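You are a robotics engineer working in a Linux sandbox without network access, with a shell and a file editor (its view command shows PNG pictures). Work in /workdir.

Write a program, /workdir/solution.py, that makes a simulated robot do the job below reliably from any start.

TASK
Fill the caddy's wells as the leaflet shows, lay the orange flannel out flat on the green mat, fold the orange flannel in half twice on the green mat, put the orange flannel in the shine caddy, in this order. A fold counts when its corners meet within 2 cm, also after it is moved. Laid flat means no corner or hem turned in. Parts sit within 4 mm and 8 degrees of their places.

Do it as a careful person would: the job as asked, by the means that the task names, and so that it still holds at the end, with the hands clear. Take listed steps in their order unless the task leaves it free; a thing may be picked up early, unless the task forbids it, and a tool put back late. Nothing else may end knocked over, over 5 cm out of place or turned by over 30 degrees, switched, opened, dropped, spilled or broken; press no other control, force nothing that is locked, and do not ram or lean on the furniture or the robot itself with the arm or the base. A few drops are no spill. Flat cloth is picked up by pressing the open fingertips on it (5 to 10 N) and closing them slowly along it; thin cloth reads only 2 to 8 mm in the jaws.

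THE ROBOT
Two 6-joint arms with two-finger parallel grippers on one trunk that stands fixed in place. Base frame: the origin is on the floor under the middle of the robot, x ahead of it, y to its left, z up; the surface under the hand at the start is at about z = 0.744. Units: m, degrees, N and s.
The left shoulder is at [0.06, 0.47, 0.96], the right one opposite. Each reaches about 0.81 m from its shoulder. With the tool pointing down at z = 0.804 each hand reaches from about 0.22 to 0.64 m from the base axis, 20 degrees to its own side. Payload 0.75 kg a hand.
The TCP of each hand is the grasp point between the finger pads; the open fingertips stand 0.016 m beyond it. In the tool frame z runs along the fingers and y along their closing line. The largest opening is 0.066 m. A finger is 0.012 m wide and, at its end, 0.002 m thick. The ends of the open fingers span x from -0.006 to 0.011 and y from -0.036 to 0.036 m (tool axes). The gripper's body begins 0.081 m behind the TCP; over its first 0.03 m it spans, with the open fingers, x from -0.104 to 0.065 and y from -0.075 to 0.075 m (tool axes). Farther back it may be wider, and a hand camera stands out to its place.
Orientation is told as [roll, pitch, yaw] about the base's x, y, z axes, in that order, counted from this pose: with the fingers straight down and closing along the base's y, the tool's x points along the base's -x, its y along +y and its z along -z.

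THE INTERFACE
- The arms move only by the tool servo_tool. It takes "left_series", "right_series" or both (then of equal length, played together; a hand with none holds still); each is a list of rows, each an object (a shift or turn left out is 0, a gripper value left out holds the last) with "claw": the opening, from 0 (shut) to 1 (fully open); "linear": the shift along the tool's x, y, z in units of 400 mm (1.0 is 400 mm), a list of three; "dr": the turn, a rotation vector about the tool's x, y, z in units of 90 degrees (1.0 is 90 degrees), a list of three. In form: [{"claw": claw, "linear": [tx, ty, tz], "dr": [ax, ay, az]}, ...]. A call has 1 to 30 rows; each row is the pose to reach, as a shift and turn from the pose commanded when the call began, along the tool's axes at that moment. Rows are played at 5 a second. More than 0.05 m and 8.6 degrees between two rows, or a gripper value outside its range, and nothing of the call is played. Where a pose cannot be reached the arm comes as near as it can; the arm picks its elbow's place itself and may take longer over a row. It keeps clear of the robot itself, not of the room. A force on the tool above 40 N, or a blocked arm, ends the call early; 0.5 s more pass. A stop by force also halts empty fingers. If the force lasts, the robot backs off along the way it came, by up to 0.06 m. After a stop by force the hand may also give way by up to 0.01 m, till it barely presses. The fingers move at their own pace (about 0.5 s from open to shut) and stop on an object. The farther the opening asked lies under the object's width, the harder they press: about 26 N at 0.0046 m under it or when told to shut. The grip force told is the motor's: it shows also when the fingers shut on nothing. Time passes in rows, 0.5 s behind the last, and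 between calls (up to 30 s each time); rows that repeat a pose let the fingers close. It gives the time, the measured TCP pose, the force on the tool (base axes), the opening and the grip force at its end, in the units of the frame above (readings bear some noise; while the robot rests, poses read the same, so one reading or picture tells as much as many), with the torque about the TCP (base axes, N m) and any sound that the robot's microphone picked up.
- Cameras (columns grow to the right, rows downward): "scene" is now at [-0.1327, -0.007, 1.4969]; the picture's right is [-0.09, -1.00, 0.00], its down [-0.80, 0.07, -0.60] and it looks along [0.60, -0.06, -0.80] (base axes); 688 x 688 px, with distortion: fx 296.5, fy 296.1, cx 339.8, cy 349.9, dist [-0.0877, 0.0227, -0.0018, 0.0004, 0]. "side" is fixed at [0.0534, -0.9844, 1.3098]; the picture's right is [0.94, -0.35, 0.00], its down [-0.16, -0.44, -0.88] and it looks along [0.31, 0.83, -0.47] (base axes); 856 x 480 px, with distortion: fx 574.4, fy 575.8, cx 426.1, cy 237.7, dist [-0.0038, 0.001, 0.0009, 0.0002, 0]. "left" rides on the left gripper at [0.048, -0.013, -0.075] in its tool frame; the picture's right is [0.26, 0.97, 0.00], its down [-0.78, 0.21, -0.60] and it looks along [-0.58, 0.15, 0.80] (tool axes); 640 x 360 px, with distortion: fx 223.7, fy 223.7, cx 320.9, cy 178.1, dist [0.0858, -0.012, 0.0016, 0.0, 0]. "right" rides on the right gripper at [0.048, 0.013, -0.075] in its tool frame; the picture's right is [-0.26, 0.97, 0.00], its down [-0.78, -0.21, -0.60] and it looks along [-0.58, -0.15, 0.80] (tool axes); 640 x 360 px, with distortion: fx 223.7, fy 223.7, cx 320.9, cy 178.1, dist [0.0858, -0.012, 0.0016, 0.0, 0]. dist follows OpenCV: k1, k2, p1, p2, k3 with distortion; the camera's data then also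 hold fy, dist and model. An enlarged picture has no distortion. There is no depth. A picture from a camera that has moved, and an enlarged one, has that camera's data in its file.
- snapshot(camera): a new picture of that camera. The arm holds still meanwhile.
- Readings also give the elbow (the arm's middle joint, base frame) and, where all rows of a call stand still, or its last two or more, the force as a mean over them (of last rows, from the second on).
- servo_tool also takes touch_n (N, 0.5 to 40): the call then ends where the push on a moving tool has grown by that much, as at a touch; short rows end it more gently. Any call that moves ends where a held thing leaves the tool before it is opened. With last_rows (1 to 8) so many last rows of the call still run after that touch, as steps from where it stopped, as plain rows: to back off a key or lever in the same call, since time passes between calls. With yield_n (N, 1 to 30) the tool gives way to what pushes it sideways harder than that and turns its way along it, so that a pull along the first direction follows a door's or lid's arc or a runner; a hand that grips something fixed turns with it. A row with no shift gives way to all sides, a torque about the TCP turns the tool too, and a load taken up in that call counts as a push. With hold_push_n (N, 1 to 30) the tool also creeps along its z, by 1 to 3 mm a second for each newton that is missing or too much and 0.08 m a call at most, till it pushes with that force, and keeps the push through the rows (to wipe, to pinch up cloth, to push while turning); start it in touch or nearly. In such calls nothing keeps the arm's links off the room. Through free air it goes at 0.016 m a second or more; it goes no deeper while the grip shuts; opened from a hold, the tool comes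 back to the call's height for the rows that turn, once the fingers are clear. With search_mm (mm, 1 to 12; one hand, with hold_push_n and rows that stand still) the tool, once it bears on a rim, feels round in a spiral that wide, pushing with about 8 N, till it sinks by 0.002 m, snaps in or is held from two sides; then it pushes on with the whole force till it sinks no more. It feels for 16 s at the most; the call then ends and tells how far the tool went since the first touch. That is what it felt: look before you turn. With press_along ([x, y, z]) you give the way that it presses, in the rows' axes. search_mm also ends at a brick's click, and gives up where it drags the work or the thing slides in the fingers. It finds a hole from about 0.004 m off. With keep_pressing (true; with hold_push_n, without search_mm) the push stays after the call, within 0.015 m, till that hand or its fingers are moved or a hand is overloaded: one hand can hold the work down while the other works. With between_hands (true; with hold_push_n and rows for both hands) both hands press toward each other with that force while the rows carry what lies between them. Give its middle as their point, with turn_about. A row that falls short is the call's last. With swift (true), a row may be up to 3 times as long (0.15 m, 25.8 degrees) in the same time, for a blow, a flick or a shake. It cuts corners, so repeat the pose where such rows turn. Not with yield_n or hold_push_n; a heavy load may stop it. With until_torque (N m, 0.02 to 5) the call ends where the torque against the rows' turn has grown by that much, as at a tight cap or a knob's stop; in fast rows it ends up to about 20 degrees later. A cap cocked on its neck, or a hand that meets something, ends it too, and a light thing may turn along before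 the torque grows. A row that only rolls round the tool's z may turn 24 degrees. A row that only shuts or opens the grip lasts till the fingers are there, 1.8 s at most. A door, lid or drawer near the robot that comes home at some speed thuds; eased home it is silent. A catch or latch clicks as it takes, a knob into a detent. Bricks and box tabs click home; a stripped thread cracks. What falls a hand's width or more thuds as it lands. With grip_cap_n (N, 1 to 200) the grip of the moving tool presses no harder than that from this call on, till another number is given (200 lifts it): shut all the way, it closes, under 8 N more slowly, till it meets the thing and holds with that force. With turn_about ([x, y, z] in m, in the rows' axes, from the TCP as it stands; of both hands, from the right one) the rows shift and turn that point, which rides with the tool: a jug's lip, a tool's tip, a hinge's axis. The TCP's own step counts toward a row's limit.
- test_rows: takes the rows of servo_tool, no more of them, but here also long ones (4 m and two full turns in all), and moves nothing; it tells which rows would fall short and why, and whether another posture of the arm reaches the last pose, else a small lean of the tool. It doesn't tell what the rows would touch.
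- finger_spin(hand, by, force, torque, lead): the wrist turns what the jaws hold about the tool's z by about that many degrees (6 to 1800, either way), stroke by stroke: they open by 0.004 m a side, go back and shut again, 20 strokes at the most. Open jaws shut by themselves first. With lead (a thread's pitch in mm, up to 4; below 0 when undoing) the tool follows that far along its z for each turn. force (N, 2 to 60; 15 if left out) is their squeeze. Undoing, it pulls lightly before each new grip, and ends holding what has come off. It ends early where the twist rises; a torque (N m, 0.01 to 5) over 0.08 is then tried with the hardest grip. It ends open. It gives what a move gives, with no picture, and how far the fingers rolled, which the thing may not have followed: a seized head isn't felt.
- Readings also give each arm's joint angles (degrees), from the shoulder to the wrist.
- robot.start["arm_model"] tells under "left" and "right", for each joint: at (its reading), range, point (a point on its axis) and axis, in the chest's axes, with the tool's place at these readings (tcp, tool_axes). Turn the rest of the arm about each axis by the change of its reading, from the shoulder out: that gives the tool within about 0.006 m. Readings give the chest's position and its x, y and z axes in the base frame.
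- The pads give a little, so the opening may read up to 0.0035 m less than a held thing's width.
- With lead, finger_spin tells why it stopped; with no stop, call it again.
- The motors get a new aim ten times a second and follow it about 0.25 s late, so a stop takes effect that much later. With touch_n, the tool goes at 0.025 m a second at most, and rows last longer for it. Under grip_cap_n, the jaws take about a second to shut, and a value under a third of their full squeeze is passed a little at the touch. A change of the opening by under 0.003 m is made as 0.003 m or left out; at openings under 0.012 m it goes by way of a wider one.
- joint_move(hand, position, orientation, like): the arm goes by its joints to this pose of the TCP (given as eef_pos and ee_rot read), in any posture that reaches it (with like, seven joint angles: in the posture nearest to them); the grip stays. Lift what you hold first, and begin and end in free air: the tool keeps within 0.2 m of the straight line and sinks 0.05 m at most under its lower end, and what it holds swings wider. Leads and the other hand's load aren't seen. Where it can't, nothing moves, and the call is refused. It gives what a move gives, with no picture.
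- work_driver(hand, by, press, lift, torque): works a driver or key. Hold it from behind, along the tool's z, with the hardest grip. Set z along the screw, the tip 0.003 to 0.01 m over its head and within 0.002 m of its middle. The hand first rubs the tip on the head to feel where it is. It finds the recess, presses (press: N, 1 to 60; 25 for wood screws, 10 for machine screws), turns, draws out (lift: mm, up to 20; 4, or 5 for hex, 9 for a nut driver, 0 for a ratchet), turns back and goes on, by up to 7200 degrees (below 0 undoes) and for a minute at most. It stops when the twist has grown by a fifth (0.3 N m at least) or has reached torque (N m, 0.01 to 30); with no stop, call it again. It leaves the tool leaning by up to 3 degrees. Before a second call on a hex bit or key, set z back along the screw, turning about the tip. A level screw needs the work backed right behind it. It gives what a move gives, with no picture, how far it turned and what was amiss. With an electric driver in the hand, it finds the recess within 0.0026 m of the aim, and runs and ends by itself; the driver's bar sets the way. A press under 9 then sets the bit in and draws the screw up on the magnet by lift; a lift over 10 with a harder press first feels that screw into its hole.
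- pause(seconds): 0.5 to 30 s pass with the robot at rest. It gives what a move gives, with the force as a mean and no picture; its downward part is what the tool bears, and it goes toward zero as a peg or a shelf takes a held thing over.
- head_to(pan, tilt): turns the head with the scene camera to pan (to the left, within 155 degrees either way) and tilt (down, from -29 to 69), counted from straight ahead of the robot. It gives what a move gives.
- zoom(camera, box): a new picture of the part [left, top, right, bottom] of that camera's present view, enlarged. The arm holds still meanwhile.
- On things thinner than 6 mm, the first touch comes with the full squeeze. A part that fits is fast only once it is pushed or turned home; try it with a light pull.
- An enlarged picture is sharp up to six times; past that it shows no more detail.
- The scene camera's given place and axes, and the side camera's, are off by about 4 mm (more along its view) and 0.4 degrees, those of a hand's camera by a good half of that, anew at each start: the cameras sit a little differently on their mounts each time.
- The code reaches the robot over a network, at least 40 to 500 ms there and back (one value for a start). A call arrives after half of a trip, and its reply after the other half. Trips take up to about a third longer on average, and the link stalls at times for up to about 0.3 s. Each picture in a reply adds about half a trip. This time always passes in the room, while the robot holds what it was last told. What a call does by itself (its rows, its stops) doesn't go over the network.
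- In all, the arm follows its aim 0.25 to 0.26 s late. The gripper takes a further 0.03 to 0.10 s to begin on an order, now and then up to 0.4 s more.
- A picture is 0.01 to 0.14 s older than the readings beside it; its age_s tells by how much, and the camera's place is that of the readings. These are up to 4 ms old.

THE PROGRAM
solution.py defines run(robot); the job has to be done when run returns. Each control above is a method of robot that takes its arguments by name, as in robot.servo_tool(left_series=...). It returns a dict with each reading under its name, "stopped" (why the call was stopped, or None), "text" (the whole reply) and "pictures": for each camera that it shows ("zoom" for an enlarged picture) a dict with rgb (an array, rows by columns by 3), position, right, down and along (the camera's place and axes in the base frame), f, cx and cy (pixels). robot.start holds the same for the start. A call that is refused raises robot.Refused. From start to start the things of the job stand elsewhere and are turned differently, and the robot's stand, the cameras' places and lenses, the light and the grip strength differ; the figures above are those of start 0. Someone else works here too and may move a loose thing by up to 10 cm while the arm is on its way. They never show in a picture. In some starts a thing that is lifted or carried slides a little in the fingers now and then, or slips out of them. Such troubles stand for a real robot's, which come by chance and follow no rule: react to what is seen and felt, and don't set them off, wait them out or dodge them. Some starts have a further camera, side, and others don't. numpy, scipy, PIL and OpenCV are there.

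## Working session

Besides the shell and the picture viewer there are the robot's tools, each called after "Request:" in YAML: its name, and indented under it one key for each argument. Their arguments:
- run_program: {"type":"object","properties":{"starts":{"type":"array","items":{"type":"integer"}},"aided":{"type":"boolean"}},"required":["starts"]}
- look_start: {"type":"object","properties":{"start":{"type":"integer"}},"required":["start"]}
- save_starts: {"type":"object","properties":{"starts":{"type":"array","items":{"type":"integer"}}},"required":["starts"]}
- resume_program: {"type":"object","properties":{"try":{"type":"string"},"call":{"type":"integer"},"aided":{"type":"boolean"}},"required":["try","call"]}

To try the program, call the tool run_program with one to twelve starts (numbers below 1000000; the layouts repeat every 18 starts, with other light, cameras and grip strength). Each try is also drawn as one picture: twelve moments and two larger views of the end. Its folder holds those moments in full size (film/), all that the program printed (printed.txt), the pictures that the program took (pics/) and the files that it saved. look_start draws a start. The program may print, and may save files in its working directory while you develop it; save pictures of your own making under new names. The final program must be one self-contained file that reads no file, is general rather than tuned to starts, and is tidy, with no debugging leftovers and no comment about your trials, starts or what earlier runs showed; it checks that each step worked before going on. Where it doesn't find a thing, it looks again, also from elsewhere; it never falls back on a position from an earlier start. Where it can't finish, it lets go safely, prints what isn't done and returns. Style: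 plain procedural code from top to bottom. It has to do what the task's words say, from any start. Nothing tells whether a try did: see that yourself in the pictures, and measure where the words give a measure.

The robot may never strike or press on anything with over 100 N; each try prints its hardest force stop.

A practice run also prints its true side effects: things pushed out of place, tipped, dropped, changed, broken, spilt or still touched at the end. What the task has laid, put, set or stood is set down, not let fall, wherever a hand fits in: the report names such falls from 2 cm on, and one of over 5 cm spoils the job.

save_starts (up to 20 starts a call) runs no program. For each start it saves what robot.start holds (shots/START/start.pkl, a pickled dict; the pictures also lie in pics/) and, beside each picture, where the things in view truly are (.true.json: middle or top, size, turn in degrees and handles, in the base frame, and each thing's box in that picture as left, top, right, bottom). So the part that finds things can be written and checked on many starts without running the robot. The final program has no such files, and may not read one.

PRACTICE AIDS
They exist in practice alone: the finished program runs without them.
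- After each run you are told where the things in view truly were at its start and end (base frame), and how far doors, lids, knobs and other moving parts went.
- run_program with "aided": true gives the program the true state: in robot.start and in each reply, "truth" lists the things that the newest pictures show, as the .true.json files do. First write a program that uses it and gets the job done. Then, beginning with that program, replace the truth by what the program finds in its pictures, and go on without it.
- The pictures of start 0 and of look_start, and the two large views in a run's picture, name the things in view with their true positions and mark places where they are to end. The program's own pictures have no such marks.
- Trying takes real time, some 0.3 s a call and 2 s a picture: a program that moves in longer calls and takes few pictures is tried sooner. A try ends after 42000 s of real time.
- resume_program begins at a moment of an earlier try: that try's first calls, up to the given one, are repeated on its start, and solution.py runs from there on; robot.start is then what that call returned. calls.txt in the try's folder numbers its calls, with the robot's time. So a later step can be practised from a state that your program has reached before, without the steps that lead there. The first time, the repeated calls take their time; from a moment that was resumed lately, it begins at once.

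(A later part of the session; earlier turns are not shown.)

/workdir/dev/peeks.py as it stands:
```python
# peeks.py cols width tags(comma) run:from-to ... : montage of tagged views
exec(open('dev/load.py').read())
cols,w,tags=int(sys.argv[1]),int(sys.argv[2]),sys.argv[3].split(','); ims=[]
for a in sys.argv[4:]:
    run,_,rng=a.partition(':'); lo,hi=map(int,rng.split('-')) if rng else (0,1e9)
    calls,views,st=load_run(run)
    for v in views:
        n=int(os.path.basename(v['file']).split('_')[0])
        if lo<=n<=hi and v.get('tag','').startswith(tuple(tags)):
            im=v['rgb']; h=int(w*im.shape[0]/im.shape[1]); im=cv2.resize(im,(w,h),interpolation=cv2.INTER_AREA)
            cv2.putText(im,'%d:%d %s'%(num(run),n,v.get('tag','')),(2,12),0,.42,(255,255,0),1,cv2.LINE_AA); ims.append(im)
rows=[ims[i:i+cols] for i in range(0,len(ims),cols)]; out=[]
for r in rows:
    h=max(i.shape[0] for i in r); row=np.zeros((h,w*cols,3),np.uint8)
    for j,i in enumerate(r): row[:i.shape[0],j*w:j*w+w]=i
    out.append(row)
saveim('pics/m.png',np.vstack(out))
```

```bash
cd /workdir && cat dev/40_cloth.py dev/45_hems.py dev/50_flatten.py
```

```text
# ---------------------------------------------------------------- handling cloth


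def pressing(hand, point, facing, pitch=0, tilt=np.zeros(3)):
    """A free pose with both fingertips on the surface at a point, pitched about as asked, or None."""
    for lean in sorted(range(-44, 45, 2), key=lambda lean: abs(lean - pitch)):
        heel = 0.0035 + 0.003 * abs(math.sin(math.radians(lean)))
        pose = leaning(hand, surface_at(point) + heel * UP, facing, heading(facing), [lean], tilt)
        if pose is not None:
            return pose
    return None


def thickness(hand):
    """What the shut jaws hold, with what their squeeze takes away."""
    return opening(hand) + 0.000022 * state["readings"][hand + "_finger_force"]


def holding(hands):
    return all(opening(hand) > 0.001 for hand in hands)


def bear_down(hands, push):
    """Has the motors press the fingertips straight down with a force, where they stand."""
    aims = {}
    for hand in hands:
        q, first = readings_for(hand, *state["goal"][hand]), state["aim"][hand]
        state["push"][hand], state["going"][hand] = push, np.array([0.0, push > 0, 0.0, 0.0, 0.0, 0.0])
        aims[hand] = [blend(hand, first, motor_aim(hand, q, state["going"][hand]), share, False) for share in (0.25, 0.5, 0.75, 1.0)]
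    play(aims)


def slide_jaws(shifts, width):
    """Brings the pressing jaws slowly to a width, while each hand moves by its shift. Near their end they shut at once."""
    first, starts, push = max(opening(hand) for hand in shifts), goals(shifts), max(state["push"].values())
    for _ in range(4):
        now = max(opening(hand) for hand in shifts)
        widths = np.linspace(now, width, math.ceil(abs(width - now) / 0.0045 + 1e-6) + 1)[1:]
        widths = np.repeat(np.r_[widths[:-1][widths[:-1] > 0.012], width], 2)
        shares = (np.convolve(np.r_[now, widths], [0.5, 0.5], "valid") - first) / (width - first)
        if not follow({hand: [shifted(starts[hand], shift * share) for share in shares] for hand, shift in shifts.items()},
                      widths=widths)["stopped"]:
            break
        for hand, shift in shifts.items():
            state["goal"][hand] = shifted(starts[hand], shift * (opening(hand) - first) / (width - first))
        bear_down(shifts, push)
    set_jaws({hand: width for hand in shifts})


def rise(hands, shift):
    """Lifts the hands off the surface that they pressed on."""
    bear_down(hands, 0.0)
    go(goals(hands), shift, step=0.012)


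def press(poses, push):
    """Sets the fingertips down exactly, from just above, and presses."""
    go(poses, 0.004 * UP, step=0.007)
    settle(poses, 0.0008, 3)
    go(poses, step=0.004)
    bear_down(poses, push)


def pinch(poses, shifts, width, push=8.0, lift=0.02 * UP):
    """From above their poses, presses the open fingertips on the cloth, closes them along it and lifts a little.

    Each hand moves by its shift as the jaws gather the cloth. One that stays empty tries again, more firmly."""
    empty = poses
    for more in (0.0, 3.0):
        go(empty, 0.025 * UP, step=0.02, jaws=width)
        press(empty, push + more)
        peek(empty, "push")
        slide_jaws({hand: shifts[hand] for hand in empty}, 0.0)
        peek(empty, "shut")
        rise(empty, lift)
        peek(empty, "up")
        empty = {hand: pose for hand, pose in empty.items() if thickness(hand) < 0.0017}
        if not empty:
            return True
    return False


def let_go(hands):
    """Opens the jaws over the cloth and lifts them clear of it."""
    set_jaws({hand: 0.04 for hand in hands}, 4)
    go(goals(hands), 0.06 * UP, step=0.02)


def pat(point):
    """Presses the cloth down at a point with the shut fingertips of the nearer hand."""
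    hand = nearer_first(point)[0]
    pose = pressing(hand, point, bearing(outward(hand, point)))
    if pose is not None:
        approach({hand: pose}, 0.1)
        go({hand: pose}, 0.04 * UP, step=0.02, jaws=0.0)
        settle([hand], 0.001, 2)
        go({hand: pose}, 0.003 * UP, step=0.006)
        bear_down([hand], 10.0)
        rise([hand], 0.08 * UP)


def stroke(end, way, push=6.0):
    """One finger holds the cloth down while the other strokes it along a way to an end. False if no hand reaches it."""
    for pitch, hand in itertools.product((0, 14, 28), nearer_first(end)):
        facing = bearing(way) + math.copysign(math.pi / 2, np.cross(way, outward(hand, end))[2])
        last = pressing(hand, end - FULL_OPENING / 2 * way, facing, pitch, 2.5 * way)
        first = last and shifted(last, -0.028 * way)
        if first and is_free(hand, *first):
            log("STROKE", hand, end, "%.0f" % math.degrees(facing), pitch)
            park([other(hand)])
            approach({hand: first})
            go({hand: first}, 0.03 * UP, step=0.02, jaws=FULL_OPENING - 0.056)
            press({hand: first}, push)
            go({hand: last}, 0.001 * UP, step=0.003, jaws=FULL_OPENING)
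            peek([hand], "swept")
            rise([hand], 0.06 * UP)
            return True
    return False


def smooth_corner(flannel):
    """Strokes outward over the corner that lacks most."""
    corner, gap = flannel["box"][flannel["gaps"].argmax()], flannel["gaps"].max()
    way = level(corner - flannel["middle"])
    return stroke(corner - max(0.003, 2 * gap - 0.045) * way, way)


def drag(starts, ends):
    """Presses the shut fingertips of both hands on the cloth at two points and slides it. False if they can't reach."""
    for hands, facing in itertools.product((HANDS, HANDS[::-1]), np.radians([70, 55, 40, 25, 10])):
        first, last = ({hand: pressing(hand, point, -SIDE[hand] * facing, 10) for hand, point in zip(hands, points)}
                       for points in (starts, ends))
        if None not in [*first.values(), *last.values()] and apart(first) and apart(last):
            approach(first)
            go(first, 0.02 * UP, step=0.02, jaws=0.0)
            press(first, 5.0)
            go(last, step=0.008)
            rise(HANDS, 0.06 * UP)
            return True
    return False


def slide_flannel(flannel, place):
    """Draws the open flannel to a place by the two corners that lead. False if the hands can't do that."""
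    corners = corners_of((0.0, 0.0, 0.0), (0.105, 0.105), CLOTH_Z)
    lead = corners[np.argsort(corners @ to_frame(flannel["frame"], np.r_[place[:2], 0.0]))[2:]]
    lead = lead[np.argsort(-lead[:, 1])]
    return drag(from_frame(flannel["frame"], lead), from_frame(place, lead))


# ---------------------------------------------------------------- holding the flannel by a hem

HEM = 0.03  # how much of a hem is gathered into the jaws
HEM_WIDTH = 0.04
SIDE_GAP = 0.018  # how far from its ends both hands pinch a hem
HANGING = 0.24  # how far the flannel hangs down from them
FACE_TO_FACE = {"left": math.pi, "right": 0.0}
# Reach and rise of the hands as the free hem meets the mat. It has to brush the mat first, or it tucks under.
BRUSH = ((-0.087, 0.042), (-0.087, 0.022), (-0.04, 0.009), (0.008, -0.004), (0.053, -0.036), (0.097, -0.077), (0.14, -0.108),
         (0.18, -0.132))


def line_of(left, right):
    """The middle, bearing and length of the line from a point on the right to one on the left."""
    return (left + right) / 2, bearing(left - right), np.linalg.norm((left - right)[:2])


def hem_spot(hem, index):
    """A point of a hem, and the way into the flannel from there."""
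    near = hem[max(index - 14, 0):index + 15]
    return near.mean(0), np.cross(UP, level(near[-1] - near[0]))


def hem_grip(hand, spot, toward, pitch):
    """A pose with the open jaws astride a hem at a spot, facing along the hem toward a point, or None."""
    point, inward = spot
    inside, along = point + (HEM - HEM_WIDTH / 2) * inward, np.cross(inward, UP)
    if np.all(np.abs(to_frame(state["caddy"], inside)[:2]) < CADDY_HALF + 0.025):
        return None
    return pressing(hand, inside, bearing(along if along @ (toward - point) > 0 else -along), pitch)


def hem_grips(spots):
    """Poses of both hands at two spots of a hem, or None if they have no room there."""
    for pitch in (14, 22, 30):
        poses = {hand: hem_grip(hand, spots[hand], spots[other(hand)][0], pitch) for hand in HANDS}
        if None in poses.values():
            break
        if apart(poses):
            return poses
    return None


def pinch_hem(poses, spots):
    """Gathers a hem against the fingers that stand on the cloth. False, with the hands clear, if one stays empty."""
    approach({hand: shifted(pose, -0.015 * heading(attitude(pose[1])[0])) for hand, pose in poses.items()})
    if pinch(poses, {hand: (HEM_WIDTH / 2 + 0.001) * spots[hand][1] for hand in poses}, HEM_WIDTH):
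        log("HEM", ["%.4f" % thickness(hand) for hand in poses])
        return True
    let_go(poses)
    return False


def hem_hold(place, reach, height, span):
    """Poses of the hands that face each other, span apart, at a height over the mat and so far beyond a place."""
    middle, across = from_frame(place, [reach, 0.0, MAT_Z + height]), place[2] + math.pi / 2
    for least in range(0, 50, 6):
        poses = {hand: carrying(hand, middle + SIDE[hand] * span / 2 * heading(across), across + FACE_TO_FACE[hand],
                                14 * heading(across + FACE_TO_FACE[hand]), least) for hand in HANDS}
        if apart(poses):
            break
    return poses


def carry_hem(place, stages, span, step):
    """Takes the hem in both hands through stages, each a reach beyond a place and a height."""
    path = [hem_hold(place, reach, height, span) for reach, height in stages]
    follow({hand: [poses[hand] for poses in path] for hand in HANDS}, step=step)


def brush_stages(place, length):
    """The stages that land a hem, this far below the hands, at a place. They keep clear of the robot's stand."""
    reaches, rises = np.transpose(BRUSH)
    lacking = np.maximum(PLATFORM_X + 0.025 - place[0] - reaches[:3], 0)
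    return np.c_[reaches + np.r_[lacking, lacking[2] * np.array([0.6, 0.4, 0.2, 0.0, 0.0])], length + rises]


def lift_by_hem(poses, spots, span, place):
    """Both hands pinch a hem, peel the flannel off and carry it, this far apart, to a place. False if they missed."""
    if not pinch_hem(poses, spots):
        return False
    middle, across, _ = line_of(held_point("left"), held_point("right"))
    peeled = np.r_[(middle + 0.04 * (spots["left"][1] + spots["right"][1]))[:2], across - math.pi / 2]
    reach, height = brush_stages(place, HANGING)[0]
    way = np.r_[from_frame(place, [reach, 0.0, 0.0])[:2] - peeled[:2], wrapped(place[2] - peeled[2])]
    path = [hem_hold(peeled, 0.0, 0.18, span)] + [hem_hold(peeled + share * way, 0.0, height, span) for share in np.linspace(0, 1, 5)]
    follow({hand: [poses[hand] for poses in path] for hand in HANDS}, step=0.025)
    return holding(HANDS)


def land_hem(place, span, lowerings):
    """Lands the free hem of the hanging flannel at a place, and again from other heights till it lies spread there.

    Gives the frame at the middle of that hem, or None if it isn't spread, and the frame that the hands went along."""
    region = corners_of(np.r_[from_frame(place, [0.03, 0, 0])[:2], place[2]], (0.1, FLANNEL / 2 + 0.05), CLOTH_Z)
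    track, free, aside = place, None, 0.0
    for count, lower in enumerate(lowerings):
        track = np.r_[from_frame(track, [0.0, -aside, 0.0])[:2], place[2]]
        stages = brush_stages(track, HANGING - lower)
        if count:
            carry_hem(track, [(0.09, stages[0, 1])], span, 0.03)
        carry_hem(track, stages[:2], span, 0.025)
        peek(HANDS, "hang")
        carry_hem(track, stages[2:], span, 0.06)
        flannel = map_flannel(scene_zoom(region), region.min(0), region.max(0))
        VIEWS[-1][1]["tag"] = "look free"; cloth("free")
        if flannel is None or not holding(HANDS):
            return None, track
        left, right, flaw = near_hem(flannel, place[2])
        log("FREE", np.ravel([to_frame(place, c)[:2] for c in (left, right)]), "flaw %.3f" % flaw)
        middle, across, _ = line_of(left, right)
        free = np.r_[middle[:2], across - math.pi / 2] if flaw < SPREAD else None
        aside = to_frame(place, middle)[1] if flaw < 2 * SPREAD else 0.0
        if free is not None and abs(aside) < 0.012:
            break
    return free, track


def lay_out(track, span):
    """Lays the rest of the flannel down beyond its landed hem, short of the leaflet."""
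    reach = min(0.24, state["mat"][0] + MAT_HALF - 0.015 - track[0])
    carry_hem(track, [(reach - 0.02, 0.06), (reach, 0.02)], span, 0.02)


def near_spots(flannel):
    """The spots for both hands at the ends of the near hem."""
    left, right, _ = near_hem(flannel, state["mat"][2])
    along, dents = level(right - left), dent_depths(flannel, left, right)
    ends = [end + SIDE[hand] * SIDE_GAP * along + np.median(dent) * np.cross(UP, along)
            for hand, end, dent in zip(HANDS, (left, right), (dents[4:12], dents[-12:-4]))]
    return {hand: (end, np.cross(UP, level(ends[1] - ends[0]))) for hand, end in zip(HANDS, ends)}


# ---------------------------------------------------------------- laying the flannel flat

def work_place():
    """The frame on the mat where the flannel is to lie: as near the middle between the arms as the mat allows."""
    wanted = to_frame(state["mat"], [0.445, 0.0, 0.0])
    return np.r_[from_frame(state["mat"], np.clip(wanted, (-0.02, -0.03, 0.0), (0.042, 0.03, 0.0)))[:2], state["mat"][2]]


def landing():
    """The frame at the middle of the flannel's near hem, when it lies at that place."""
    return np.r_[from_frame(work_place(), [-FLANNEL / 2, 0.0, 0.0])[:2], state["mat"][2]]


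def lane():
    """The frame at which both hands take a hem best, clear of the caddy and of the bench's edge."""
    return np.array([landing()[0], max(landing()[1], 0.0), state["mat"][2]])


def is_spread(flannel):
    """Whether the flannel lies in one layer, with nothing turned in but perhaps the tips of its corners."""
    dents = np.abs(flannel["dents"][:, 20:-20]).max()
    log("FLAT? dents %.3f gaps %.3f tucks %.3f" % (dents, flannel["gaps"].max(), flannel["tucks"].max()))
    return (dents < SPREAD and flannel["gaps"].max() < 0.045 and flannel["tucks"].max() < 0.013
            and flannel["sides"].min() > 0.955 * FLANNEL and flannel["area"] > 0.95 * FLANNEL ** 2)


def is_flat(flannel):
    return is_spread(flannel) and flannel["gaps"].max() < SPREAD and flannel["area"] > 0.98 * FLANNEL ** 2


def lies_on_mat(flannel):
    return np.abs(to_frame(state["mat"], flannel["box"])[:, :2]).max() < MAT_HALF + 0.007


def trail(hand):
    """Lifts the held flannel till it hangs free and trails it to the left, between the arms."""
    point, end = held_point(hand), np.array([lane()[0] + 0.06, 0.18 + lane()[1] if hand == "left" else 0.15, 0.0])
    start, facing = at_height([end[0], max(end[1] - 0.45, state["mat"][1] - 0.15)], 0.0), -SIDE[hand] * math.pi / 2
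    rolls = [wrapped(angle - bearing(outward(hand, place))) for angle, place in ((facing_of(hand), point), (facing, start))]
    path = []
    for share, z in ((0.0, 0.86), (0.1, 1.0), (0.3, 1.12), (0.6, 1.13), (1.0, 1.11)):
        place = at_height(point + share * (start - point), z)
        path.append(carrying(hand, place, bearing(outward(hand, place)) + rolls[0] + share * (rolls[1] - rolls[0])))
    follow({hand: path}, step=0.04)
    follow({hand: [carrying(hand, at_height(start + share * (end - start), MAT_Z + height), facing)
                   for share, height in ((0.3, 0.3), (0.58, 0.23), (0.82, 0.11), (0.93, 0.035), (1.0, 0.012))]}, step=0.03)


def release():
    """Lays down whatever the hands hold and clears them away."""
    held = [hand for hand in HANDS if 0.001 < opening(hand) < 0.015]
    if len(held) == 1 and held_point(held[0])[2] > MAT_Z + 0.06:
        park([other(held[0])])
        trail(held[0])
    if held:
        let_go(held)
    park(HANDS)


def hang_out(flannel):
    """One hand lifts the flannel by a place as far from its middle as it can reach, and trails it between the arms."""
    depths = cv2.distanceTransform(flannel["mask"].astype(np.uint8), cv2.DIST_L2, 3) * CELL
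    points = flannel["grid"][::6, ::6][depths[::6, ::6] > 0.015]
    for point in points[np.argsort(-np.linalg.norm(points - flannel["middle"], axis=1))]:
        hand, in_caddy = "left" if point[1] > 0 else "right", to_frame(state["caddy"], point)
        if np.all(np.abs(in_caddy - TRAY_MIDDLE)[:2] < 0.07) or np.any(np.abs(in_caddy[:2]) > CADDY_HALF + 0.03):
            pose = pressing(hand, point, bearing(outward(hand, point)))
            if pose is not None:
                log("HANG OUT", hand, point)
                approach({hand: pose})
                if pinch({hand: pose}, {hand: np.zeros(3)}, HEM_WIDTH):
                    trail(hand)
                return
    raise Trouble("the flannel is out of reach")


def draw(hem):
    """One hand pinches a hem toward its leading end and pulls it to the lane. False if no hand can do that."""
    side = "left" if hem[len(hem) // 2][1] > lane()[1] else "right"
    target = at_height([max(lane()[0] + 0.025, 0.33), lane()[1] - SIDE[side] * 0.04], MAT_Z + 0.03)
    for share, hand in itertools.product((0.22, 0.12, 0.0, -0.15), (side, other(side))):
        point, inward = spot = hem_spot(hem, round(len(hem) * (0.5 + SIDE[side] * share)))
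        if np.linalg.norm((target - point)[:2]) < 0.05 or level(target - point) @ inward > 0.4:
            continue
        pose = hem_grip(hand, spot, point + SIDE[hand] * np.cross(inward, UP), 0)
        if pose is not None:
            log("DRAW", hand, point, "%.0f" % math.degrees(bearing(inward)), target)
            if pinch_hem({hand: pose}, {hand: spot}):
                facing = lane()[2] - SIDE[hand] * math.pi / 2 - SIDE[side] * 0.17
                follow({hand: [carrying(hand, at_height(point + 0.1 * (target - point), target[2]), facing_of(hand)),
                               carrying(hand, target, facing), carrying(hand, target - 0.014 * UP, facing)]}, step=0.02)
                go(goals([hand]), -HEM_WIDTH / 2 * heading(lane()[2]), step=0.005, jaws=HEM_WIDTH)
                go(goals([hand]), 0.06 * UP, step=0.02)
            return True
    return False


def turn_over(hem):
    """Both hands lift the flannel by the ends of a hem and lay it down away from the robot. False if they have no room."""
    gaps = round(SIDE_GAP / CELL) + np.array([0, 15, 30])
    for (first, last), hands in itertools.product(sorted(itertools.product(gaps, gaps), key=sum), (HANDS, HANDS[::-1])):
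        spots = dict(zip(hands, (hem_spot(hem, first), hem_spot(hem, len(hem) - 1 - last))))
        poses = hem_grips(spots) if spots["left"][0][1] > spots["right"][0][1] - 0.05 else None
        if poses is not None:
            course = np.r_[hem[first:len(hem) - last:25], [hem[-1 - last]]]
            span = min(np.linalg.norm(np.diff(course, axis=0), axis=1).sum(), FLANNEL - 2 * SIDE_GAP)
            place = landing() if len(hem) * CELL > 0.8 * FLANNEL else lane()
            log("TURN", hands[0], first, last, len(hem), np.ravel([spots[h][0][:2] for h in hands]), "span %.3f" % span)
            if lift_by_hem(poses, spots, span, place):
                lay_out(land_hem(place, span, (0.0, 0.012))[1], span)
            return True
    return False


def open_out(flannel):
    """Turns the flannel over by a likely hem, or draws a much likelier one within reach. False if neither can be done."""
    moves = [(weight * score, action, hem) for score, hem in find_hems(flannel)[:4] for weight, action in ((1.0, turn_over), (0.4, draw))]
    return any(action(hem) for _, action, hem in sorted(moves, key=lambda move: -move[0]))


def lay_flat():
    """Works on the flannel until it lies flat on the mat, and gives its map."""
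    best, idle, strokes = 0.0, 0, 0
    for count in range(STYLE["rounds"]):
        flannel = seen("look round%d" % count)[0]
        flat = is_flat(flannel)
        if flat and lies_on_mat(flannel):
            return flannel
        if is_spread(flannel) and flannel["gaps"].max() >= SPREAD and strokes < 3 and smooth_corner(flannel):
            strokes += 1
        else:
            idle = 0 if flannel["area"] > min(1.05 * best, 0.8 * FLANNEL ** 2) else idle + 1
            best, strokes = max(best, flannel["area"]), 0
            if idle == 4 or not (flat and slide_flannel(flannel, work_place()) or open_out(flannel)):
                best = 0.0
                hang_out(flannel)
        release()
    raise Trouble("the flannel would not lie flat")
```

```bash
cd /workdir && cat dev/35_flannel.py dev/70_stow.py dev/80_job.py dev/dbg.py dev/e40.py dev/e49.py; cat dev/old_fold12.py | sed -n 1,75p
```

```text
# ---------------------------------------------------------------- seeing the flannel

FLANNEL = 0.27  # the length of its sides
FIRST_STRIPE = 0.064  # how far from each hem a red stripe runs
SPREAD = 0.016  # a hem that shows less amiss than this has nothing turned in
CLOTH_Z = 0.745
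CELL = 0.001


def tints_at(view, points):
    """The warmth, redness and glow seen at points. The flannel's warmth is over 1 where it faces the camera, less on folds."""
    colours = sample(log_colours(view, 0.6), project(view, points))
    red, green, blue = np.moveaxis(np.where(colours > 0, colours - state["bench"], 0), -1, 0)
    redness = red - green - 0.39 * (red - blue)
    red = np.where(colours[..., 0] > math.log(256), np.maximum(red, green + 0.7 * (green - blue)), red)  # overexposed
    return red - blue, redness, 1.8 * red - blue


def map_flannel(view, low, high, cell=CELL):
    """Maps of the flannel from above, or None."""
    grid = level_grid(low, high, cell, CLOTH_Z)
    warmth, redness, glow = tints_at(view, grid)
    over_caddy = np.all(np.abs(to_frame(state["caddy"], grid)[..., :2] - [0.008, -0.008]) < CADDY_HALF + 0.012 + cell, -1)
    cores = patches(opened(glow > 1.0, 3), 0.0004 / cell ** 2)
    near = cv2.distanceTransform(np.uint8(~np.any(cores, 0)), cv2.DIST_L2, 3) * cell < 0.012 if cores else False
    found = patches(near & np.where(over_caddy, glow > 1.0, warmth > 0.4), 0.008 / cell ** 2)
    if not found:
        return None
    mask = max(found, key=lambda patch: np.maximum(glow[patch] - 1.1, 0).sum())
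    redness, sheen = redness - np.median(redness[mask]), np.maximum(np.median(warmth[mask]) - warmth, 0)
    return {"grid": grid, "warmth": warmth, "stripes": redness - 0.25 * sheen, "mask": filled(mask)}


def outline_of(flannel):
    """The outline as evenly spaced points, anticlockwise from above."""
    rows = max(cv2.findContours(flannel["mask"].astype(np.uint8), cv2.RETR_EXTERNAL, cv2.CHAIN_APPROX_NONE)[0], key=len)
    points = gaussian_filter1d(flannel["grid"][rows[:, 0, 1], rows[:, 0, 0]], 0.8, axis=0, mode="wrap")
    if cv2.contourArea(points[:, :2].astype(np.float32), True) < 0:
        points = points[::-1]
    points = np.r_[points, points[:1]]
    run = np.r_[0, np.cumsum(np.linalg.norm(np.diff(points, axis=0), axis=1))]
    return np.stack([np.interp(np.arange(0, run[-1], CELL), run, points[:, k]) for k in range(3)], -1)


def mapped(flannel, name, points):
    """Values of one of the flannel's maps at points."""
    cells = (np.asarray(points) - flannel["grid"][0, 0])[..., 1::-1] / CELL
    return sample(flannel[name].astype(np.float32), cells)


def stripe_depths(flannel, start, end):
    """How far to the left of a line a stripe runs along it, near its start, its middle and its end."""
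    depths = np.arange(0.011, 0.102, CELL)
    lines = start + np.linspace(0.04, 0.96, 60)[:, None, None] * (end - start) + depths[:, None] * np.cross(UP, unit(end - start))
    redness = gaussian_filter1d(mapped(flannel, "stripes", lines), 1.0, axis=1)
    contrast = np.clip(redness[:, 7:-7] - np.maximum(redness[:, :-14], redness[:, 14:]), -0.02, 0.15)
    return depths[7:-7][contrast.reshape(3, 20, -1).mean(1).argmax(1)]


def dent_depths(flannel, start, end):
    """How far to the left of a line the flannel begins, at a hundred places along it."""
    depths = np.arange(-0.02, 0.08, CELL)
    lines = np.linspace(start, end, 100)[:, None] + depths[:, None] * np.cross(UP, unit(end - start))
    return depths[((mapped(flannel, "mask", lines) > 0.5) | (depths == depths[-1])).argmax(1)]


def courses(outline, blur):
    """The bearing of the outline at each of its points, smoothed over so many of them."""
    tangents = gaussian_filter1d(outline, blur, axis=0, order=1, mode="wrap")
    return np.arctan2(tangents[:, 1], tangents[:, 0])


def stripe_contrast(flannel, starts, bearings, reaches):
    """How clearly a stripe runs along each ray from starts, up to 1."""
    ways = np.stack([np.cos(bearings), np.sin(bearings), 0 * bearings], -1)[..., None, None, :]
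    points = starts[..., None, None, :] + reaches[:, None, None] * ways + np.c_[[-0.007, 0.0, 0.007]] * np.cross(UP, ways)
    redness = np.where(mapped(flannel, "mask", points) > 0.99, mapped(flannel, "stripes", points), np.nan)
    return np.nan_to_num(np.clip(redness[..., 1] - redness[..., ::2].max(-1), -0.05, 0.2)).mean(-1) / 0.2


def hem_signs(flannel):
    """For each point of the outline: how clearly a stripe meets it squarely, and how much it looks like a thin edge."""
    outline, course = flannel["outline"], courses(flannel["outline"], 12)
    slants = np.radians(np.arange(-60, 61, 7.5))
    contrast = stripe_contrast(flannel, outline[:, None], course[:, None] + math.pi / 2 + slants, np.arange(0.004, 0.032, 0.002))
    best = contrast.max(1)
    crossing = (best == maximum_filter1d(best, 31, mode="wrap")) * np.clip(3 * best - 0.5, 0, 1) * np.exp(
        -(slants[contrast.argmax(1)] / 0.6) ** 4)
    inward = np.stack([-np.sin(course), np.cos(course), 0 * course], -1)
    beside = stripe_contrast(flannel, outline[:, None] + np.c_[np.arange(0.052, 0.071, 0.002)] * inward[:, None],
                             np.repeat(course[:, None], 10, 1), np.arange(-0.012, 0.013, 0.003)).max(1)
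    return crossing, np.clip(2 * beside, 0, 1), mapped(flannel, "warmth", outline + 0.003 * inward) - np.percentile(flannel["warmth"][flannel["mask"]], 60)


def find_hems(flannel):
    """Stretches of the outline, running anticlockwise, each with a score that tells how much it looks like a hem.

    Three stripes cross a hem squarely, and a fourth runs beside it."""
    outline, fine = flannel["outline"], courses(flannel["outline"], 4)
    bends = np.abs(wrapped(np.roll(fine, -10) - np.roll(fine, 10)))
    kinks = (bends > 0.85) & (bends == maximum_filter1d(bends, 15, mode="wrap"))
    crossing, beside, rim = hem_signs(flannel)
    runs = []
    for middle in {*np.flatnonzero(crossing > 0.1), *range(0, len(outline), 40)}:
        halves, stripes = [], 0.6 * crossing[middle]
        for way in (-1, 1):
            half = (middle + way * np.arange(170)) % len(outline)
            stripe = 55 + np.argmax(crossing[half[55:100]])
            crossed = crossing[half[stripe]] * (np.abs(wrapped(fine[half[:stripe - 8]] - fine[middle])).max() < 1.2)
            first, last = (stripe + 10, stripe + 60) if crossed > 0.1 else (0, 135)
            halves.append(half[:first + np.argmax(np.r_[kinks[half[first:last]], True]) + 1])
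            stripes += crossed
        run = np.r_[halves[0][:0:-1], halves[1]]
        chord = outline[run[-1]] - outline[run[0]]
        length = np.linalg.norm(chord)
        if length > 0.13:
            runs.append(((0.3 + stripes) * (1 + beside[run].mean()) * math.exp(2 * min(np.median(rim[run]), -0.1))
                         * length ** 3 / (CELL * len(run)) ** 2 * (1 - 0.25 * unit(chord)[1]), run))
    hems = []
    for score, run in sorted(runs, key=lambda run: -run[0]):
        if not any(run[len(run) // 2] in hem for _, hem in hems):
            hems.append((score, run))
    return [(score, outline[hem]) for score, hem in hems]


def near_hem(flannel, yaw):
    """The left and right corner of the edge that faces the robot, and by how much it differs from a spread hem."""
    outline = outline_of(flannel)
    depth = outline @ heading(yaw)
    edge = outline[(depth < depth.min() + 0.06) & (np.abs(wrapped(courses(outline, 4) - yaw + math.pi / 2)) < 0.9)]
    dx, dy, x, y = cv2.fitLine(edge[:, :2].astype(np.float32) / CELL, cv2.DIST_HUBER, 0, 0.01, 0.01).ravel()
    frame = (x * CELL, y * CELL, yaw + wrapped(math.atan2(dy, dx) + math.pi / 2 - yaw, math.pi))
    local = to_frame(frame, flannel["grid"][flannel["mask"]])
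    ends = np.percentile(local[local[:, 0] < 0.04, 1], (99.8, 0.2))
    left, right = from_frame(frame, [[0.0, end, CLOTH_Z] for end in ends])
    gaps = np.linalg.norm(outline - np.array([left, right])[:, None], axis=2).min(1)
    state["why"] = np.round(1000 * np.array([*gaps, np.abs(dent_depths(flannel, left, right)[6:-6]).max(), *(stripe_depths(flannel, left, right) - FIRST_STRIPE), ends[0] - ends[1]]))
    return left, right, max(*gaps, np.abs(dent_depths(flannel, left, right)[6:-6]).max(), 0.7 * abs(ends[0] - ends[1] - FLANNEL),
                            np.abs(stripe_depths(flannel, left, right) - FIRST_STRIPE).max())


def fit_box(outline):
    """The corners where the four straight sides of an outline meet: far left, near left, near right, far right."""
    yaw = wrapped(math.radians(cv2.minAreaRect(outline[:, :2].astype(np.float32))[2]), math.pi / 2)
    local = to_frame((0, 0, yaw), outline)
    low, high = local.min(0), local.max(0)
    sides = []
    for axis, bound in ((0, high), (1, high), (0, low), (1, low)):
        share = (local[:, 1 - axis] - low[1 - axis]) / (high - low)[1 - axis]
        side = outline[(np.abs(local[:, axis] - bound[axis]) < 0.4 * (high - low)[axis]) & (np.abs(share - 0.5) < 0.36)]
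        if len(side) < 10:
            return from_frame((0, 0, yaw), [[high[0], high[1], CLOTH_Z], [low[0], high[1], CLOTH_Z],
                                            [low[0], low[1], CLOTH_Z], [high[0], low[1], CLOTH_Z]])
        dx, dy, x, y = cv2.fitLine(side[:, :2].astype(np.float32) / CELL, cv2.DIST_HUBER, 0, 0.01, 0.01).ravel()
        sides.append(np.cross([x * CELL, y * CELL, 1.0], [dx, dy, 0.0]))
    meets = np.cross(sides, np.roll(sides, -1, 0))
    return np.c_[meets[:, :2] / meets[:, 2:], [CLOTH_Z] * 4]


def describe(flannel):
    flannel["outline"] = outline_of(flannel)
    flannel["middle"] = flannel["grid"][flannel["mask"]].mean(0)
    flannel["area"] = flannel["mask"].sum() * CELL ** 2
    flannel["box"] = box = fit_box(flannel["outline"])
    flannel["sides"] = np.linalg.norm(box - np.roll(box, 1, 0), axis=1)
    flannel["gaps"] = np.linalg.norm(flannel["outline"] - box[:, None], axis=2).min(1)
    flannel["dents"] = np.array([dent_depths(flannel, box[k], box[(k + 1) % 4]) for k in range(4)])
    flannel["tucks"] = FIRST_STRIPE - np.array([stripe_depths(flannel, box[k], box[(k + 1) % 4]) for k in range(4)])
    flannel["frame"] = np.r_[box.mean(0)[:2], bearing(box[0] + box[3] - box[1] - box[2])]
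    return flannel


def look_at_flannel():
    """Finds the flannel in a wide view and maps it from an enlarged one. The hands must be out of the way."""
    for attempt in range(3):
        view = scene_view()
        state["bench"] = bench_seen(view)
        rough = map_flannel(view, BENCH_LOW, BENCH_HIGH, 0.003)
        if rough is not None:
            points = rough["grid"][rough["mask"]]
            low, high = points.min(0) - 0.025, points.max(0) + 0.025
            flannel = map_flannel(scene_zoom(corners_of(np.r_[(low + high)[:2] / 2, 0], (high - low) / 2, CLOTH_Z)),
                                  low, high)
            if flannel is not None:
                return describe(flannel)
    raise Trouble("the flannel was not found")


# ---------------------------------------------------------------- putting the flannel in the caddy

TRAY_MIDDLE = np.array([0.04, 0.0, 0.0])  # in the caddy's frame
TRAY_HALF = np.array([0.0975, 0.115])
# The way of the closed corner over the tray's left wall: left of the tray's middle, height over its floor, and turn.
STOW_PATH = ((0.2, 0.023, -0.2), (0.15, 0.05, -0.4), (0.08, 0.05, -0.6), (0.0, 0.05, -0.6), (-0.05, 0.03, -0.6),
             (-0.07, 0.008, -0.6))


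def stow(flannel):
    """The right hand pinches the closed corner, which keeps the layers together, and draws the flannel into the tray."""
    find_caddy([])
    corner = flannel["box"][closed_corner(flannel)]
    inward = level(flannel["box"].mean(0) - corner)
    pose = pressing("right", corner + 0.017 * inward, bearing(np.cross(inward, UP)), 0, 3.0 * inward)
    if pose is None:
        raise Trouble("the folded flannel is out of reach")
    approach({"right": pose})
    if not pinch({"right": pose}, {"right": 0.023 * inward}, 0.05, 9.0, 0.012 * UP):
        return
    log("THICK %.4f" % thickness("right")); cloth("up")
    start = to_frame(state["caddy"], held_point("right")) - TRAY_MIDDLE
    stages = [stage for stage in STOW_PATH[:-1] if stage[0] < start[1]] + [STOW_PATH[-1]]
    follow({"right": [carrying("right", from_frame(state["caddy"], TRAY_MIDDLE + [0.016, left, TRAY_Z + height]),
                               state["caddy"][2] + math.pi / 4 + angle) for left, height, angle in stages]}, step=0.012)
    cloth("laid")
    set_jaws({"right": 0.03}, 4)
    go(goals(["right"]), 0.09 * UP, step=0.015)


def is_stowed(flannel):
    inside = np.abs(to_frame(state["caddy"], flannel["box"]) - TRAY_MIDDLE)[:, :2] < TRAY_HALF + (0.025, 0.008)
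    return is_quartered(flannel) and inside.all()


# ---------------------------------------------------------------- the job

def carry_out(step, flannel, as_before, as_wanted):
    """Repeats a step while the flannel still lies as before. Gives its map once it lies as wanted, else None."""
    for _ in range(4):
        step(flannel)
        release()
        flannel = seen("look " + step.__name__)[0]
        if as_wanted(flannel):
            return flannel
        if not as_before(flannel):
            break
    return None


def fold_and_put_away(undone):
    """Lays the flannel flat, folds it twice and puts it in the caddy. Where a step spoils it, all begins again."""
    for _ in range(STYLE["tries"]):
        undone[:] = STEPS[1:]
        flannel = lay_flat()
        undone[:] = STEPS[2:]
        flannel = carry_out(first_fold, flannel, is_flat, is_doubled)
        flannel = flannel and carry_out(second_fold, flannel, is_doubled, is_quartered)
        if flannel:
            undone[:] = STEPS[3:]
            flannel = carry_out(stow, press_corners(flannel), is_quartered, is_stowed)
            if flannel and is_stowed(press_corners(flannel)):
                undone.clear()
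                return
    raise Trouble("the folds did not hold")


STEPS = ("fill the caddy's wells", "lay the flannel flat on the mat", "fold it twice", "put it in the caddy")


import pickle, time, copy, base64, zlib
CALLS = []
VIEWS = []
MARKS = {}
BASE = [0]
_command = command
def command(name, **arguments):
    try:
        reply = _command(name, **arguments)
    except state["robot"].Refused as e:
        log("REFUSED", name, str(e)[:200]); raise
    if reply.get("truth"):
        state.setdefault("truth", {}).update({t["name"]: t for t in reply["truth"]})
    CALLS.append((name, arguments, {k: v for k, v in reply.items() if k not in ("pictures",)}))
    if reply.get("stopped"): log("STOPPED", name, str(reply["stopped"])[:150])
    for m in re.findall(r"\w+ hand out of reach.*", reply.get("text", "")): log("SHORT", m[:5], m[55:160])
    return reply
def _keep(f):
    def g(*a, **k):
        v = f(*a, **k); VIEWS.append((len(CALLS), dict({k: x for k, x in v.items() if k != "rgb"}, truth=dict(state.get("truth", {}))))); return v
    return g
hand_view, scene_zoom, scene_view = _keep(hand_view), _keep(scene_zoom), _keep(scene_view)
def log(*a):
    with np.printoptions(precision=4, suppress=True, linewidth=250), open("log.txt", "a") as f:
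        print(BASE[0] + len(CALLS), "t%.0f" % state["readings"]["clock"], *a, file=f)
def thing(name):
    return state.get("truth", {}).get(name) or [t for t in state["robot"].start["truth"] if t["name"] == name][0]
def show(hand, tag=""):
    p, R = hand_pose(hand); g, G = state["goal"][hand]; r = state["readings"]
    log(tag, hand, p, "miss", np.round((p - g) * 1000, 1), np.round(np.degrees(turn_between(G, R)), 1), "F", r[hand + "_wrist_force"], "w", r[hand + "_grip_width"], r[hand + "_finger_force"])
def _plain():
    s = {k: v for k, v in state.items() if k not in ("robot", "lens", "readings")}
    s["lens"] = dict({k: v for k, v in state["lens"].items() if k not in ("rgb", "colours")}, shape=state["lens"]["rgb"].shape)
    s["readings"] = {k: v for k, v in state["readings"].items() if k not in ("pictures", "text", "truth")}
    return copy.deepcopy(s)
def mark(name):
    MARKS[name] = (BASE[0] + len(CALLS), _plain()); log("MARK", name); dump()
def restore(robot):
    ms = pickle.loads(zlib.decompress(base64.b64decode(SAVED)))
    n, s = min(ms if isinstance(ms, list) else [ms], key=lambda m: abs(m[1]["readings"]["clock"] - robot.start["clock"]) + np.abs(np.subtract(m[1]["readings"]["left_eef_pos"], robot.start["left_eef_pos"])).sum() * 1000)
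    BASE[0] = n; state["push"] = {h: 0.0 for h in HANDS}; state["astray"] = set(); state.update(s); state["robot"] = robot
    state["lens"]["rgb"] = np.zeros(state["lens"]["shape"], np.uint8)
    log("RESTORED", robot.start.get("clock"))
def dump():
    pickle.dump((CALLS, VIEWS, _plain()), open("log.pkl", "wb")); pickle.dump(MARKS, open("marks.pkl", "wb"))
def guarded(f):
    def run(robot):
        try:
            f(robot)
        except Exception:
            import traceback
            log(traceback.format_exc()); print(traceback.format_exc().splitlines()[-1][-80:])
        dump()
    return run
def prepare(robot):
    begin(robot)
    key = tuple(round(float(v), 2) for v in (state["lens"]["f"], state["lens"]["cx"]))
    known = [v for k, v in pickle.loads(zlib.decompress(base64.b64decode(CACHE))).items() if k[-2:] == key]
    park(HANDS)
    if known:
        state.update(known[0])
        for hand in HANDS: state["goal"][hand] = hand_pose(hand)
        log("cached calibration")
    else:
        survey()
        for hand in HANDS:
            calibrate(hand); park([hand])
        mark("calibrated")
def cloth(tag=""):
    t = thing("orange flannel"); c = np.array(t["own_corners"])
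    log("CLOTH", tag, t["lies_open"], t["own_corners"], "top", t["top_z"], "sides", np.linalg.norm(c - np.roll(c, 1, 0), axis=1))
    return c + np.r_[state["mat"][:2] - thing("green mat")["top"][:2], 0]
def cloth_now():
    return np.array(thing("orange flannel")["own_corners"])
def look(tag, centre=None, r=0.22):
    m = state["mat"] if centre is None else centre
    scene_zoom(corners_of([m[0], m[1], 0], (r, r), MAT_Z if centre is None else centre[2]))
    return cloth(tag)
STYLE = {"rounds": 12, "tries": 1, "jaws": 0.042, "hang": 0.125}
PEEK = set()
def pairs(c): return np.round(1000 * np.sort([np.linalg.norm(a - b) for i, a in enumerate(c) for b in c[:i]]))
def seen(tag):
    f = look_at_flannel(); VIEWS[-1][1]["tag"] = tag
    c = cloth("%s A %.3f S %s G %s N %.0f %s" % (tag, f["area"] / FLANNEL ** 2, np.round(f["sides"] * 1000), np.round(f["gaps"] * 1000), 1000 * near_hem(f, state["mat"][2])[2], state["why"]))
    mark(tag + "." * sum(k.rstrip(".") == tag for k in MARKS))
    if "fold" in tag or "carried" in tag or "missed" in tag: log("PAIRS", pairs(c))
    return f, c
def peek(hands, tag):
    for hand in hands:
        if tag in ("push", "shut", "up", "laid", "opened", "swept"):
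            r = state["readings"]; g = state["goal"][hand]
            log("  ", tag, hand, tips_of(hand), "miss", np.round((hand_pose(hand)[0] - g[0]) * 1000, 1), "lean %.0f" % math.degrees(math.acos(min(-g[1][2, 2], 1))), "Fz", r[hand + "_wrist_force"][2], "w", r[hand + "_grip_width"], r[hand + "_finger_force"])
        if tag in PEEK and tag not in ("hang", "laid", "opened"): hand_view(hand, (140, 30, 500, 270)); VIEWS[-1][1]["tag"] = "s " + tag + " " + hand
    if tag in ("down", "opened") and "both" in PEEK:
        state["lens"] = state["lens"]; scene_zoom(corners_of([0.38, 0, 0], (0.01, 0.01), MAT_Z)); cloth(tag)
    if tag in PEEK and tag in ("hang", "laid", "opened"):
        m = np.mean([tips_of(h) for h in hands], 0); m[2] = (m[2] + MAT_Z) / 2
        scene_zoom(corners_of([m[0], m[1], 0], (0.2 if tag == "hang" else 0.12,) * 2, m[2])); VIEWS[-1][1]["tag"] = "look " + tag; cloth(tag)

@guarded
def run(robot):
    prepare(robot)
    fill_wells()
    mark("filled")
    PEEK.update(["laid", "opened"])
    undone = []
    fold_and_put_away(undone)
    log("PAIRS", pairs(cloth("end")))

@guarded
def run(robot):
    restore(robot); PEEK.update(["opened", "laid", "hang"])
    first_fold(look_at_flannel()); release()
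    f = seen("look first_fold")[0]; is_doubled(f)
    second_fold(f); release()
    f = seen("look second_fold")[0]
    press_corners(f)


# ---------------------------------------------------------------- folding

def folding_hand():
    """The hand that reaches both ends of the doubled flannel best."""
    return "left" if state["mat"][1] > 0.04 else "right"


def fold_place():
    """The frame at the middle of the open edge of the doubled flannel: on the mat, toward the folding hand."""
    room = MAT_HALF - np.array([FLANNEL / 4 + 0.025, FLANNEL / 2 + 0.01, 0.0])
    middle = np.clip(to_frame(state["mat"], [0.38, 0.09 * SIDE[folding_hand()], 0.0]), -room, room)
    return np.r_[from_frame(state["mat"], middle - [FLANNEL / 4, 0, 0])[:2], state["mat"][2]]


def first_fold(flannel):
    """Both hands take the near hem, lay the flannel down away from the robot and bring that hem back onto the other."""
    spots, place = near_spots(flannel), fold_place()
    poses, span = hem_grips(spots), line_of(spots["left"][0], spots["right"][0])[2]
    if poses is None:
        slide_flannel(flannel, work_place()) or open_out(flannel)
    elif lift_by_hem(poses, spots, span, place):
        free, track = land_hem(place, span, (0.0, 0.007, -0.005, 0.014))
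        if free is None:
            lay_out(track, span)
            return
        mark("free")
        carry_hem(free, [(0.1, 0.07), (0.065, 0.042), (0.038, 0.028), (0.018, 0.018)], span, 0.014)
        settle(HANDS, 0.001, 2)
        go(hem_hold(free, 0.018 - HEM_WIDTH / 2, 0.018, span), step=0.004, jaws=HEM_WIDTH)
        go(goals(HANDS), 0.045 * UP, step=0.02)


def is_doubled(flannel):
    """Whether the flannel lies folded once on the mat. The upper layer's stripe shows where its hem lies."""
    depths = stripe_depths(flannel, *flannel["box"][1:3])
    log("DOUBLED", depths)
    return (flannel["gaps"].max() < 0.018 and np.abs(flannel["sides"][::2] - FLANNEL - 0.005).max() < 0.016
            and np.abs(flannel["sides"][1::2] - FLANNEL / 2 - 0.005).max() < 0.014
            and np.abs(depths - FIRST_STRIPE).max() < 0.018)


def covered(point):
    """The share of the mat round a point that the flannel covers, as the scene camera sees it."""
    view = scene_zoom(corners_of(np.r_[point[:2], 0.0], (0.06, 0.06), CLOTH_Z))
    VIEWS[-1][1]["tag"] = "look near"
    return np.mean(tints_at(view, level_grid(point - 0.012, point + 0.012, CELL, CLOTH_Z))[0] > 0.6)


def second_fold(flannel):
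    """One hand pinches both layers of the right hem, near the open corner, and carries it onto the left one.

    The finger that stood outside the hem then sweeps the gathered flap over."""
    hand, (beside, target, corner, closed) = folding_hand(), flannel["box"]
    start, end = corner + 0.04 * unit(closed - corner), target + 0.04 * unit(beside - target)
    way, facing, half = level(end - start), bearing(closed - corner), HEM_WIDTH / 2
    pose = pressing(hand, start + (HEM - half) * way, facing, 0, 3.0 * way)
    if pose is None:
        raise Trouble("the flannel's hem is out of reach")

    def over(share, height, beyond=0.0, spread=0.0):
        point = at_height((1 - share) * (start + HEM * way) + share * (end - (HEM + 0.005) * way) + beyond * way, MAT_Z + height)
        tilt = np.degrees(attitude(pose[1])[1] @ heading(facing)) * heading(facing)
        return carrying(hand, point + spread * carrying(hand, point + spread * way, facing, tilt)[1][:, 1], facing, tilt)

    approach({hand: pose})
    if not pinch({hand: pose}, {hand: (half + 0.001) * way}, HEM_WIDTH, 10.0, 0.02 * UP + 0.015 * way):
        return
    move(hand, *over(0.25, 0.068), step=0.015)
    share = covered(corner + 0.02 * heading(facing) + 0.03 * way)
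    log("THICK %.4f covered %.2f" % (thickness(hand), share)); cloth("lifted")
    if share > 0.3:  # the lower layer stayed behind
        follow({hand: [over(0.1, 0.035), over(0.0, 0.014, -0.012)]}, step=0.015)
        move(hand, *over(0.0, 0.014, -0.012 - half), step=0.004, jaws=HEM_WIDTH)
```

```bash
cd /workdir && ls runs | tail -5 && cut -c1-260 runs/096*/log.txt | head -40; cat dev/t70.py; cat dev/show.sh
```

```text
093_start7
093_start9
094_start3
095_start11
096_start1
253 t356 RESTORED 356.2
255 t356 MIDDLE {'left': array([0.471 , 0.0154, 0.745 ]), 'right': array([ 0.4895, -0.2068,  0.745 ])} [ 0.4794 -0.0981  0.745 ]
263 t370    push left [0.4719 0.0163 0.7481] miss [ 0.7  0.7 -0.3] lean 18 Fz 8.9 w 0.0403 0.7
263 t370    push right [ 0.4882 -0.209   0.7478] miss [-1.3 -2.  -0.4] lean 14 Fz 9.5 w 0.0399 1.4
265 t381    shut left [0.4726 0.0169 0.7481] miss [ 1.3  1.3 -0.3] lean 18 Fz 8.4 w 0.004 2.1
265 t381    shut right [ 0.4896 -0.2091  0.7477] miss [ 0.  -2.2 -0.5] lean 14 Fz 10.9 w 0.005 2.9
267 t384    up left [0.4731 0.0141 0.7739] miss [ 1.9 -1.3  5.5] lean 18 Fz -4.8 w 0.0023 23.5
267 t384    up right [ 0.4903 -0.2066  0.7692] miss [0.9 0.1 0.9] lean 14 Fz -5.4 w 0.0023 22.9
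267 t384 RIDGE [0.002817, 0.0028038]
267 t384    laid left [0.4731 0.0141 0.7739] miss [ 1.9 -1.3  5.5] lean 18 Fz -4.8 w 0.0023 23.5
267 t384    laid right [ 0.4903 -0.2066  0.7692] miss [0.9 0.1 0.9] lean 14 Fz -5.4 w 0.0023 22.9
268 t384 CLOTH laid 0.79 [[0.354, 0.031, 0.752], [0.373, -0.244, 0.749], [0.584, -0.236, 0.759], [0.572, 0.04, 0.761]] top 0.788 sides [0.2184 0.2757 0.2114 0.2763]
271 t389 CLOTH hang 0.15 [[0.231, 0.043, 0.777], [0.212, -0.227, 0.764], [0.258, -0.242, 0.785], [0.272, 0.029, 0.786]] top 0.905 sides [0.0442 0.271  0.0527 0.2714]
273 t393    laid left [0.4726 0.0155 0.763 ] miss [-2.1  1.5 -1. ] lean 17 Fz 3.5 w 0.0023 23.1
273 t393    laid right [ 0.4748 -0.209   0.7653] miss [-0.8  0.1  1.3] lean 14 Fz 2.4 w 0.0023 23.2
274 t393 CLOTH laid 0.48 [[0.364, 0.042, 0.751], [0.353, -0.232, 0.748], [0.4, -0.24, 0.745], [0.405, 0.036, 0.745]] top 0.776 sides [0.0419 0.2742 0.0478 0.276 ]
279 t402 CLOTH look first_fold A 0.539 S [278. 139. 280. 139.] G [3. 7. 7. 0.] N 7 [  7.   4.   4.   3.   2.   3. 277.] 0.52 [[0.364, 0.042, 0.75], [0.352, -0.231, 0.748], [0.4, -0.24, 0.745], [0.404, 0.036, 0.745]] top 0.762 sides [0.0408 0.2733 0.0489 0.276 
279 t402 MARK look first_fold
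279 t402 PAIRS [ 41.  49. 272. 273. 276. 284.]
279 t402 DOUBLED [0.068 0.066 0.067]
287 t412    push right [ 0.3919 -0.2282  0.7466] miss [-1.2 -0.4 -0.9] lean 3 Fz 10.4 w 0.0403 1.0
289 t416    shut right [ 0.3965 -0.2123  0.7477] miss [ 2.8 -5.4  0.2] lean 3 Fz 12.4 w 0.0073 7.3
291 t419    up right [ 0.3957 -0.1915  0.7693] miss [1.5 0.3 1.8] lean 3 Fz -5.5 w 0.0026 23.4
293 t420 THICK 0.0031 covered 0.00
293 t420 CLOTH lifted 0.41 [[0.362, 0.039, 0.75], [0.355, -0.167, 0.82], [0.404, -0.158, 0.817], [0.403, 0.032, 0.745]] top 0.825 sides [0.0419 0.2177 0.0499 0.2032]
297 t427    laid right [0.4002 0.0099 0.7599] miss [1.  3.1 3.9] lean 2 Fz 2.5 w 0.0026 23.4
298 t427 CLOTH laid 0.27 [[0.363, 0.045, 0.751], [0.366, 0.022, 0.773], [0.409, 0.005, 0.764], [0.403, 0.036, 0.745]] top 0.779 sides [0.0414 0.032  0.0471 0.0369]
299 t428    opened right [0.4002 0.028  0.7602] miss [0.8 1.3 2.5] lean 6 Fz 2.0 w 0.0403 0.0
300 t428 CLOTH opened 0.27 [[0.363, 0.045, 0.749], [0.363, 0.04, 0.75], [0.405, 0.021, 0.769], [0.403, 0.036, 0.745]] top 0.78 sides [0.0412 0.0051 0.0499 0.0284]
305 t437 CLOTH look second_fold A 0.288 S [141. 135. 144. 162.] G [1. 3. 8. 9.] N 90 [  3.   5.   2.  11.   4.  28. 141.] 0.27 [[0.362, 0.045, 0.748], [0.363, 0.04, 0.75], [0.404, 0.028, 0.764], [0.403, 0.036, 0.745]] top 0.78 sides [0.0421 0.0055 0.045  0.020
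305 t437 MARK look second_fold
305 t437 PAIRS [ 5. 21. 41. 42. 45. 48.]
316 t456 CLOTH look patted A 0.289 S [141. 135. 144. 162.] G [ 1.  2.  8. 10.] N 90 [  2.   5.   1.  12.   5.  27. 142.] 0.27 [[0.362, 0.045, 0.747], [0.363, 0.04, 0.749], [0.403, 0.028, 0.763], [0.403, 0.036, 0.745]] top 0.78 sides [0.042  0.0055 0.044  0.019
316 t456 MARK look patted
# corners relative to the lowest one, per stage: t70.py runs...
import sys,re,ast,numpy as np
for run in sys.argv[1:]:
    print('==',run, [l.split('VARIANT')[1].strip() for l in open(run+'/log.txt') if 'VARIANT' in l])
    for l in open(run+'/log.txt'):
        m=re.match(r'(\d+) t\d+ CLOTH (look (first_fold|ironed|patted|stow|carried|second_fold|missed|crimped|squeezed)|stowed|end|up|laid|opened|patted|set)\b.*?(\[\[.*?\]\])',l)
        if not m: continue
        c=np.array(ast.literal_eval(m.group(4)))*1000
        d=np.linalg.norm(c[:,None]-c[None],axis=2); dxy=np.linalg.norm((c[:,None]-c[None])[...,:2],axis=2)
        tag=m.group(2).replace('look ','')
        if d.max()>200:
            o=np.argsort(-c[:,1]); L=c[o[:2]]; R=c[o[2:]]
            L=L[np.argsort(L[:,2])]; R=R[np.argsort(R[:,2])]
            print('%4s %-11s L %s z0 %.0f R %s z0 %.0f'%(m.group(1),tag,np.round(L[1]-L[0]).astype(int),L[0,2]-744,np.round(R[1]-R[0]).astype(int),R[0,2]-744))
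        else:
            b=np.argmin(c[:,2])
            print('%4s %-11s'%(m.group(1),tag),' '.join('(%3.0f %3.0f %2.0f)'%tuple(p) for p in c-np.r_[c[b,:2],744]),'max3 %.0f maxxy %.0f'%(d.max(),dxy.max()))
#!/bin/bash
# show.sh cols width tags runs...
c=$1; w=$2; t=$3; shift 3
for r in "$@"; do grep -E "${PAT:-shut|THICK|STOP|SHORT|EMPTY|Error|Trouble}" $r/log.txt | sed -E 's/ sides.*//; s/  +/ /g' | cut -c1-130; done
python3 dev/t70.py "$@"; python3 dev/peeks.py $c $w "$t" "$@"
```

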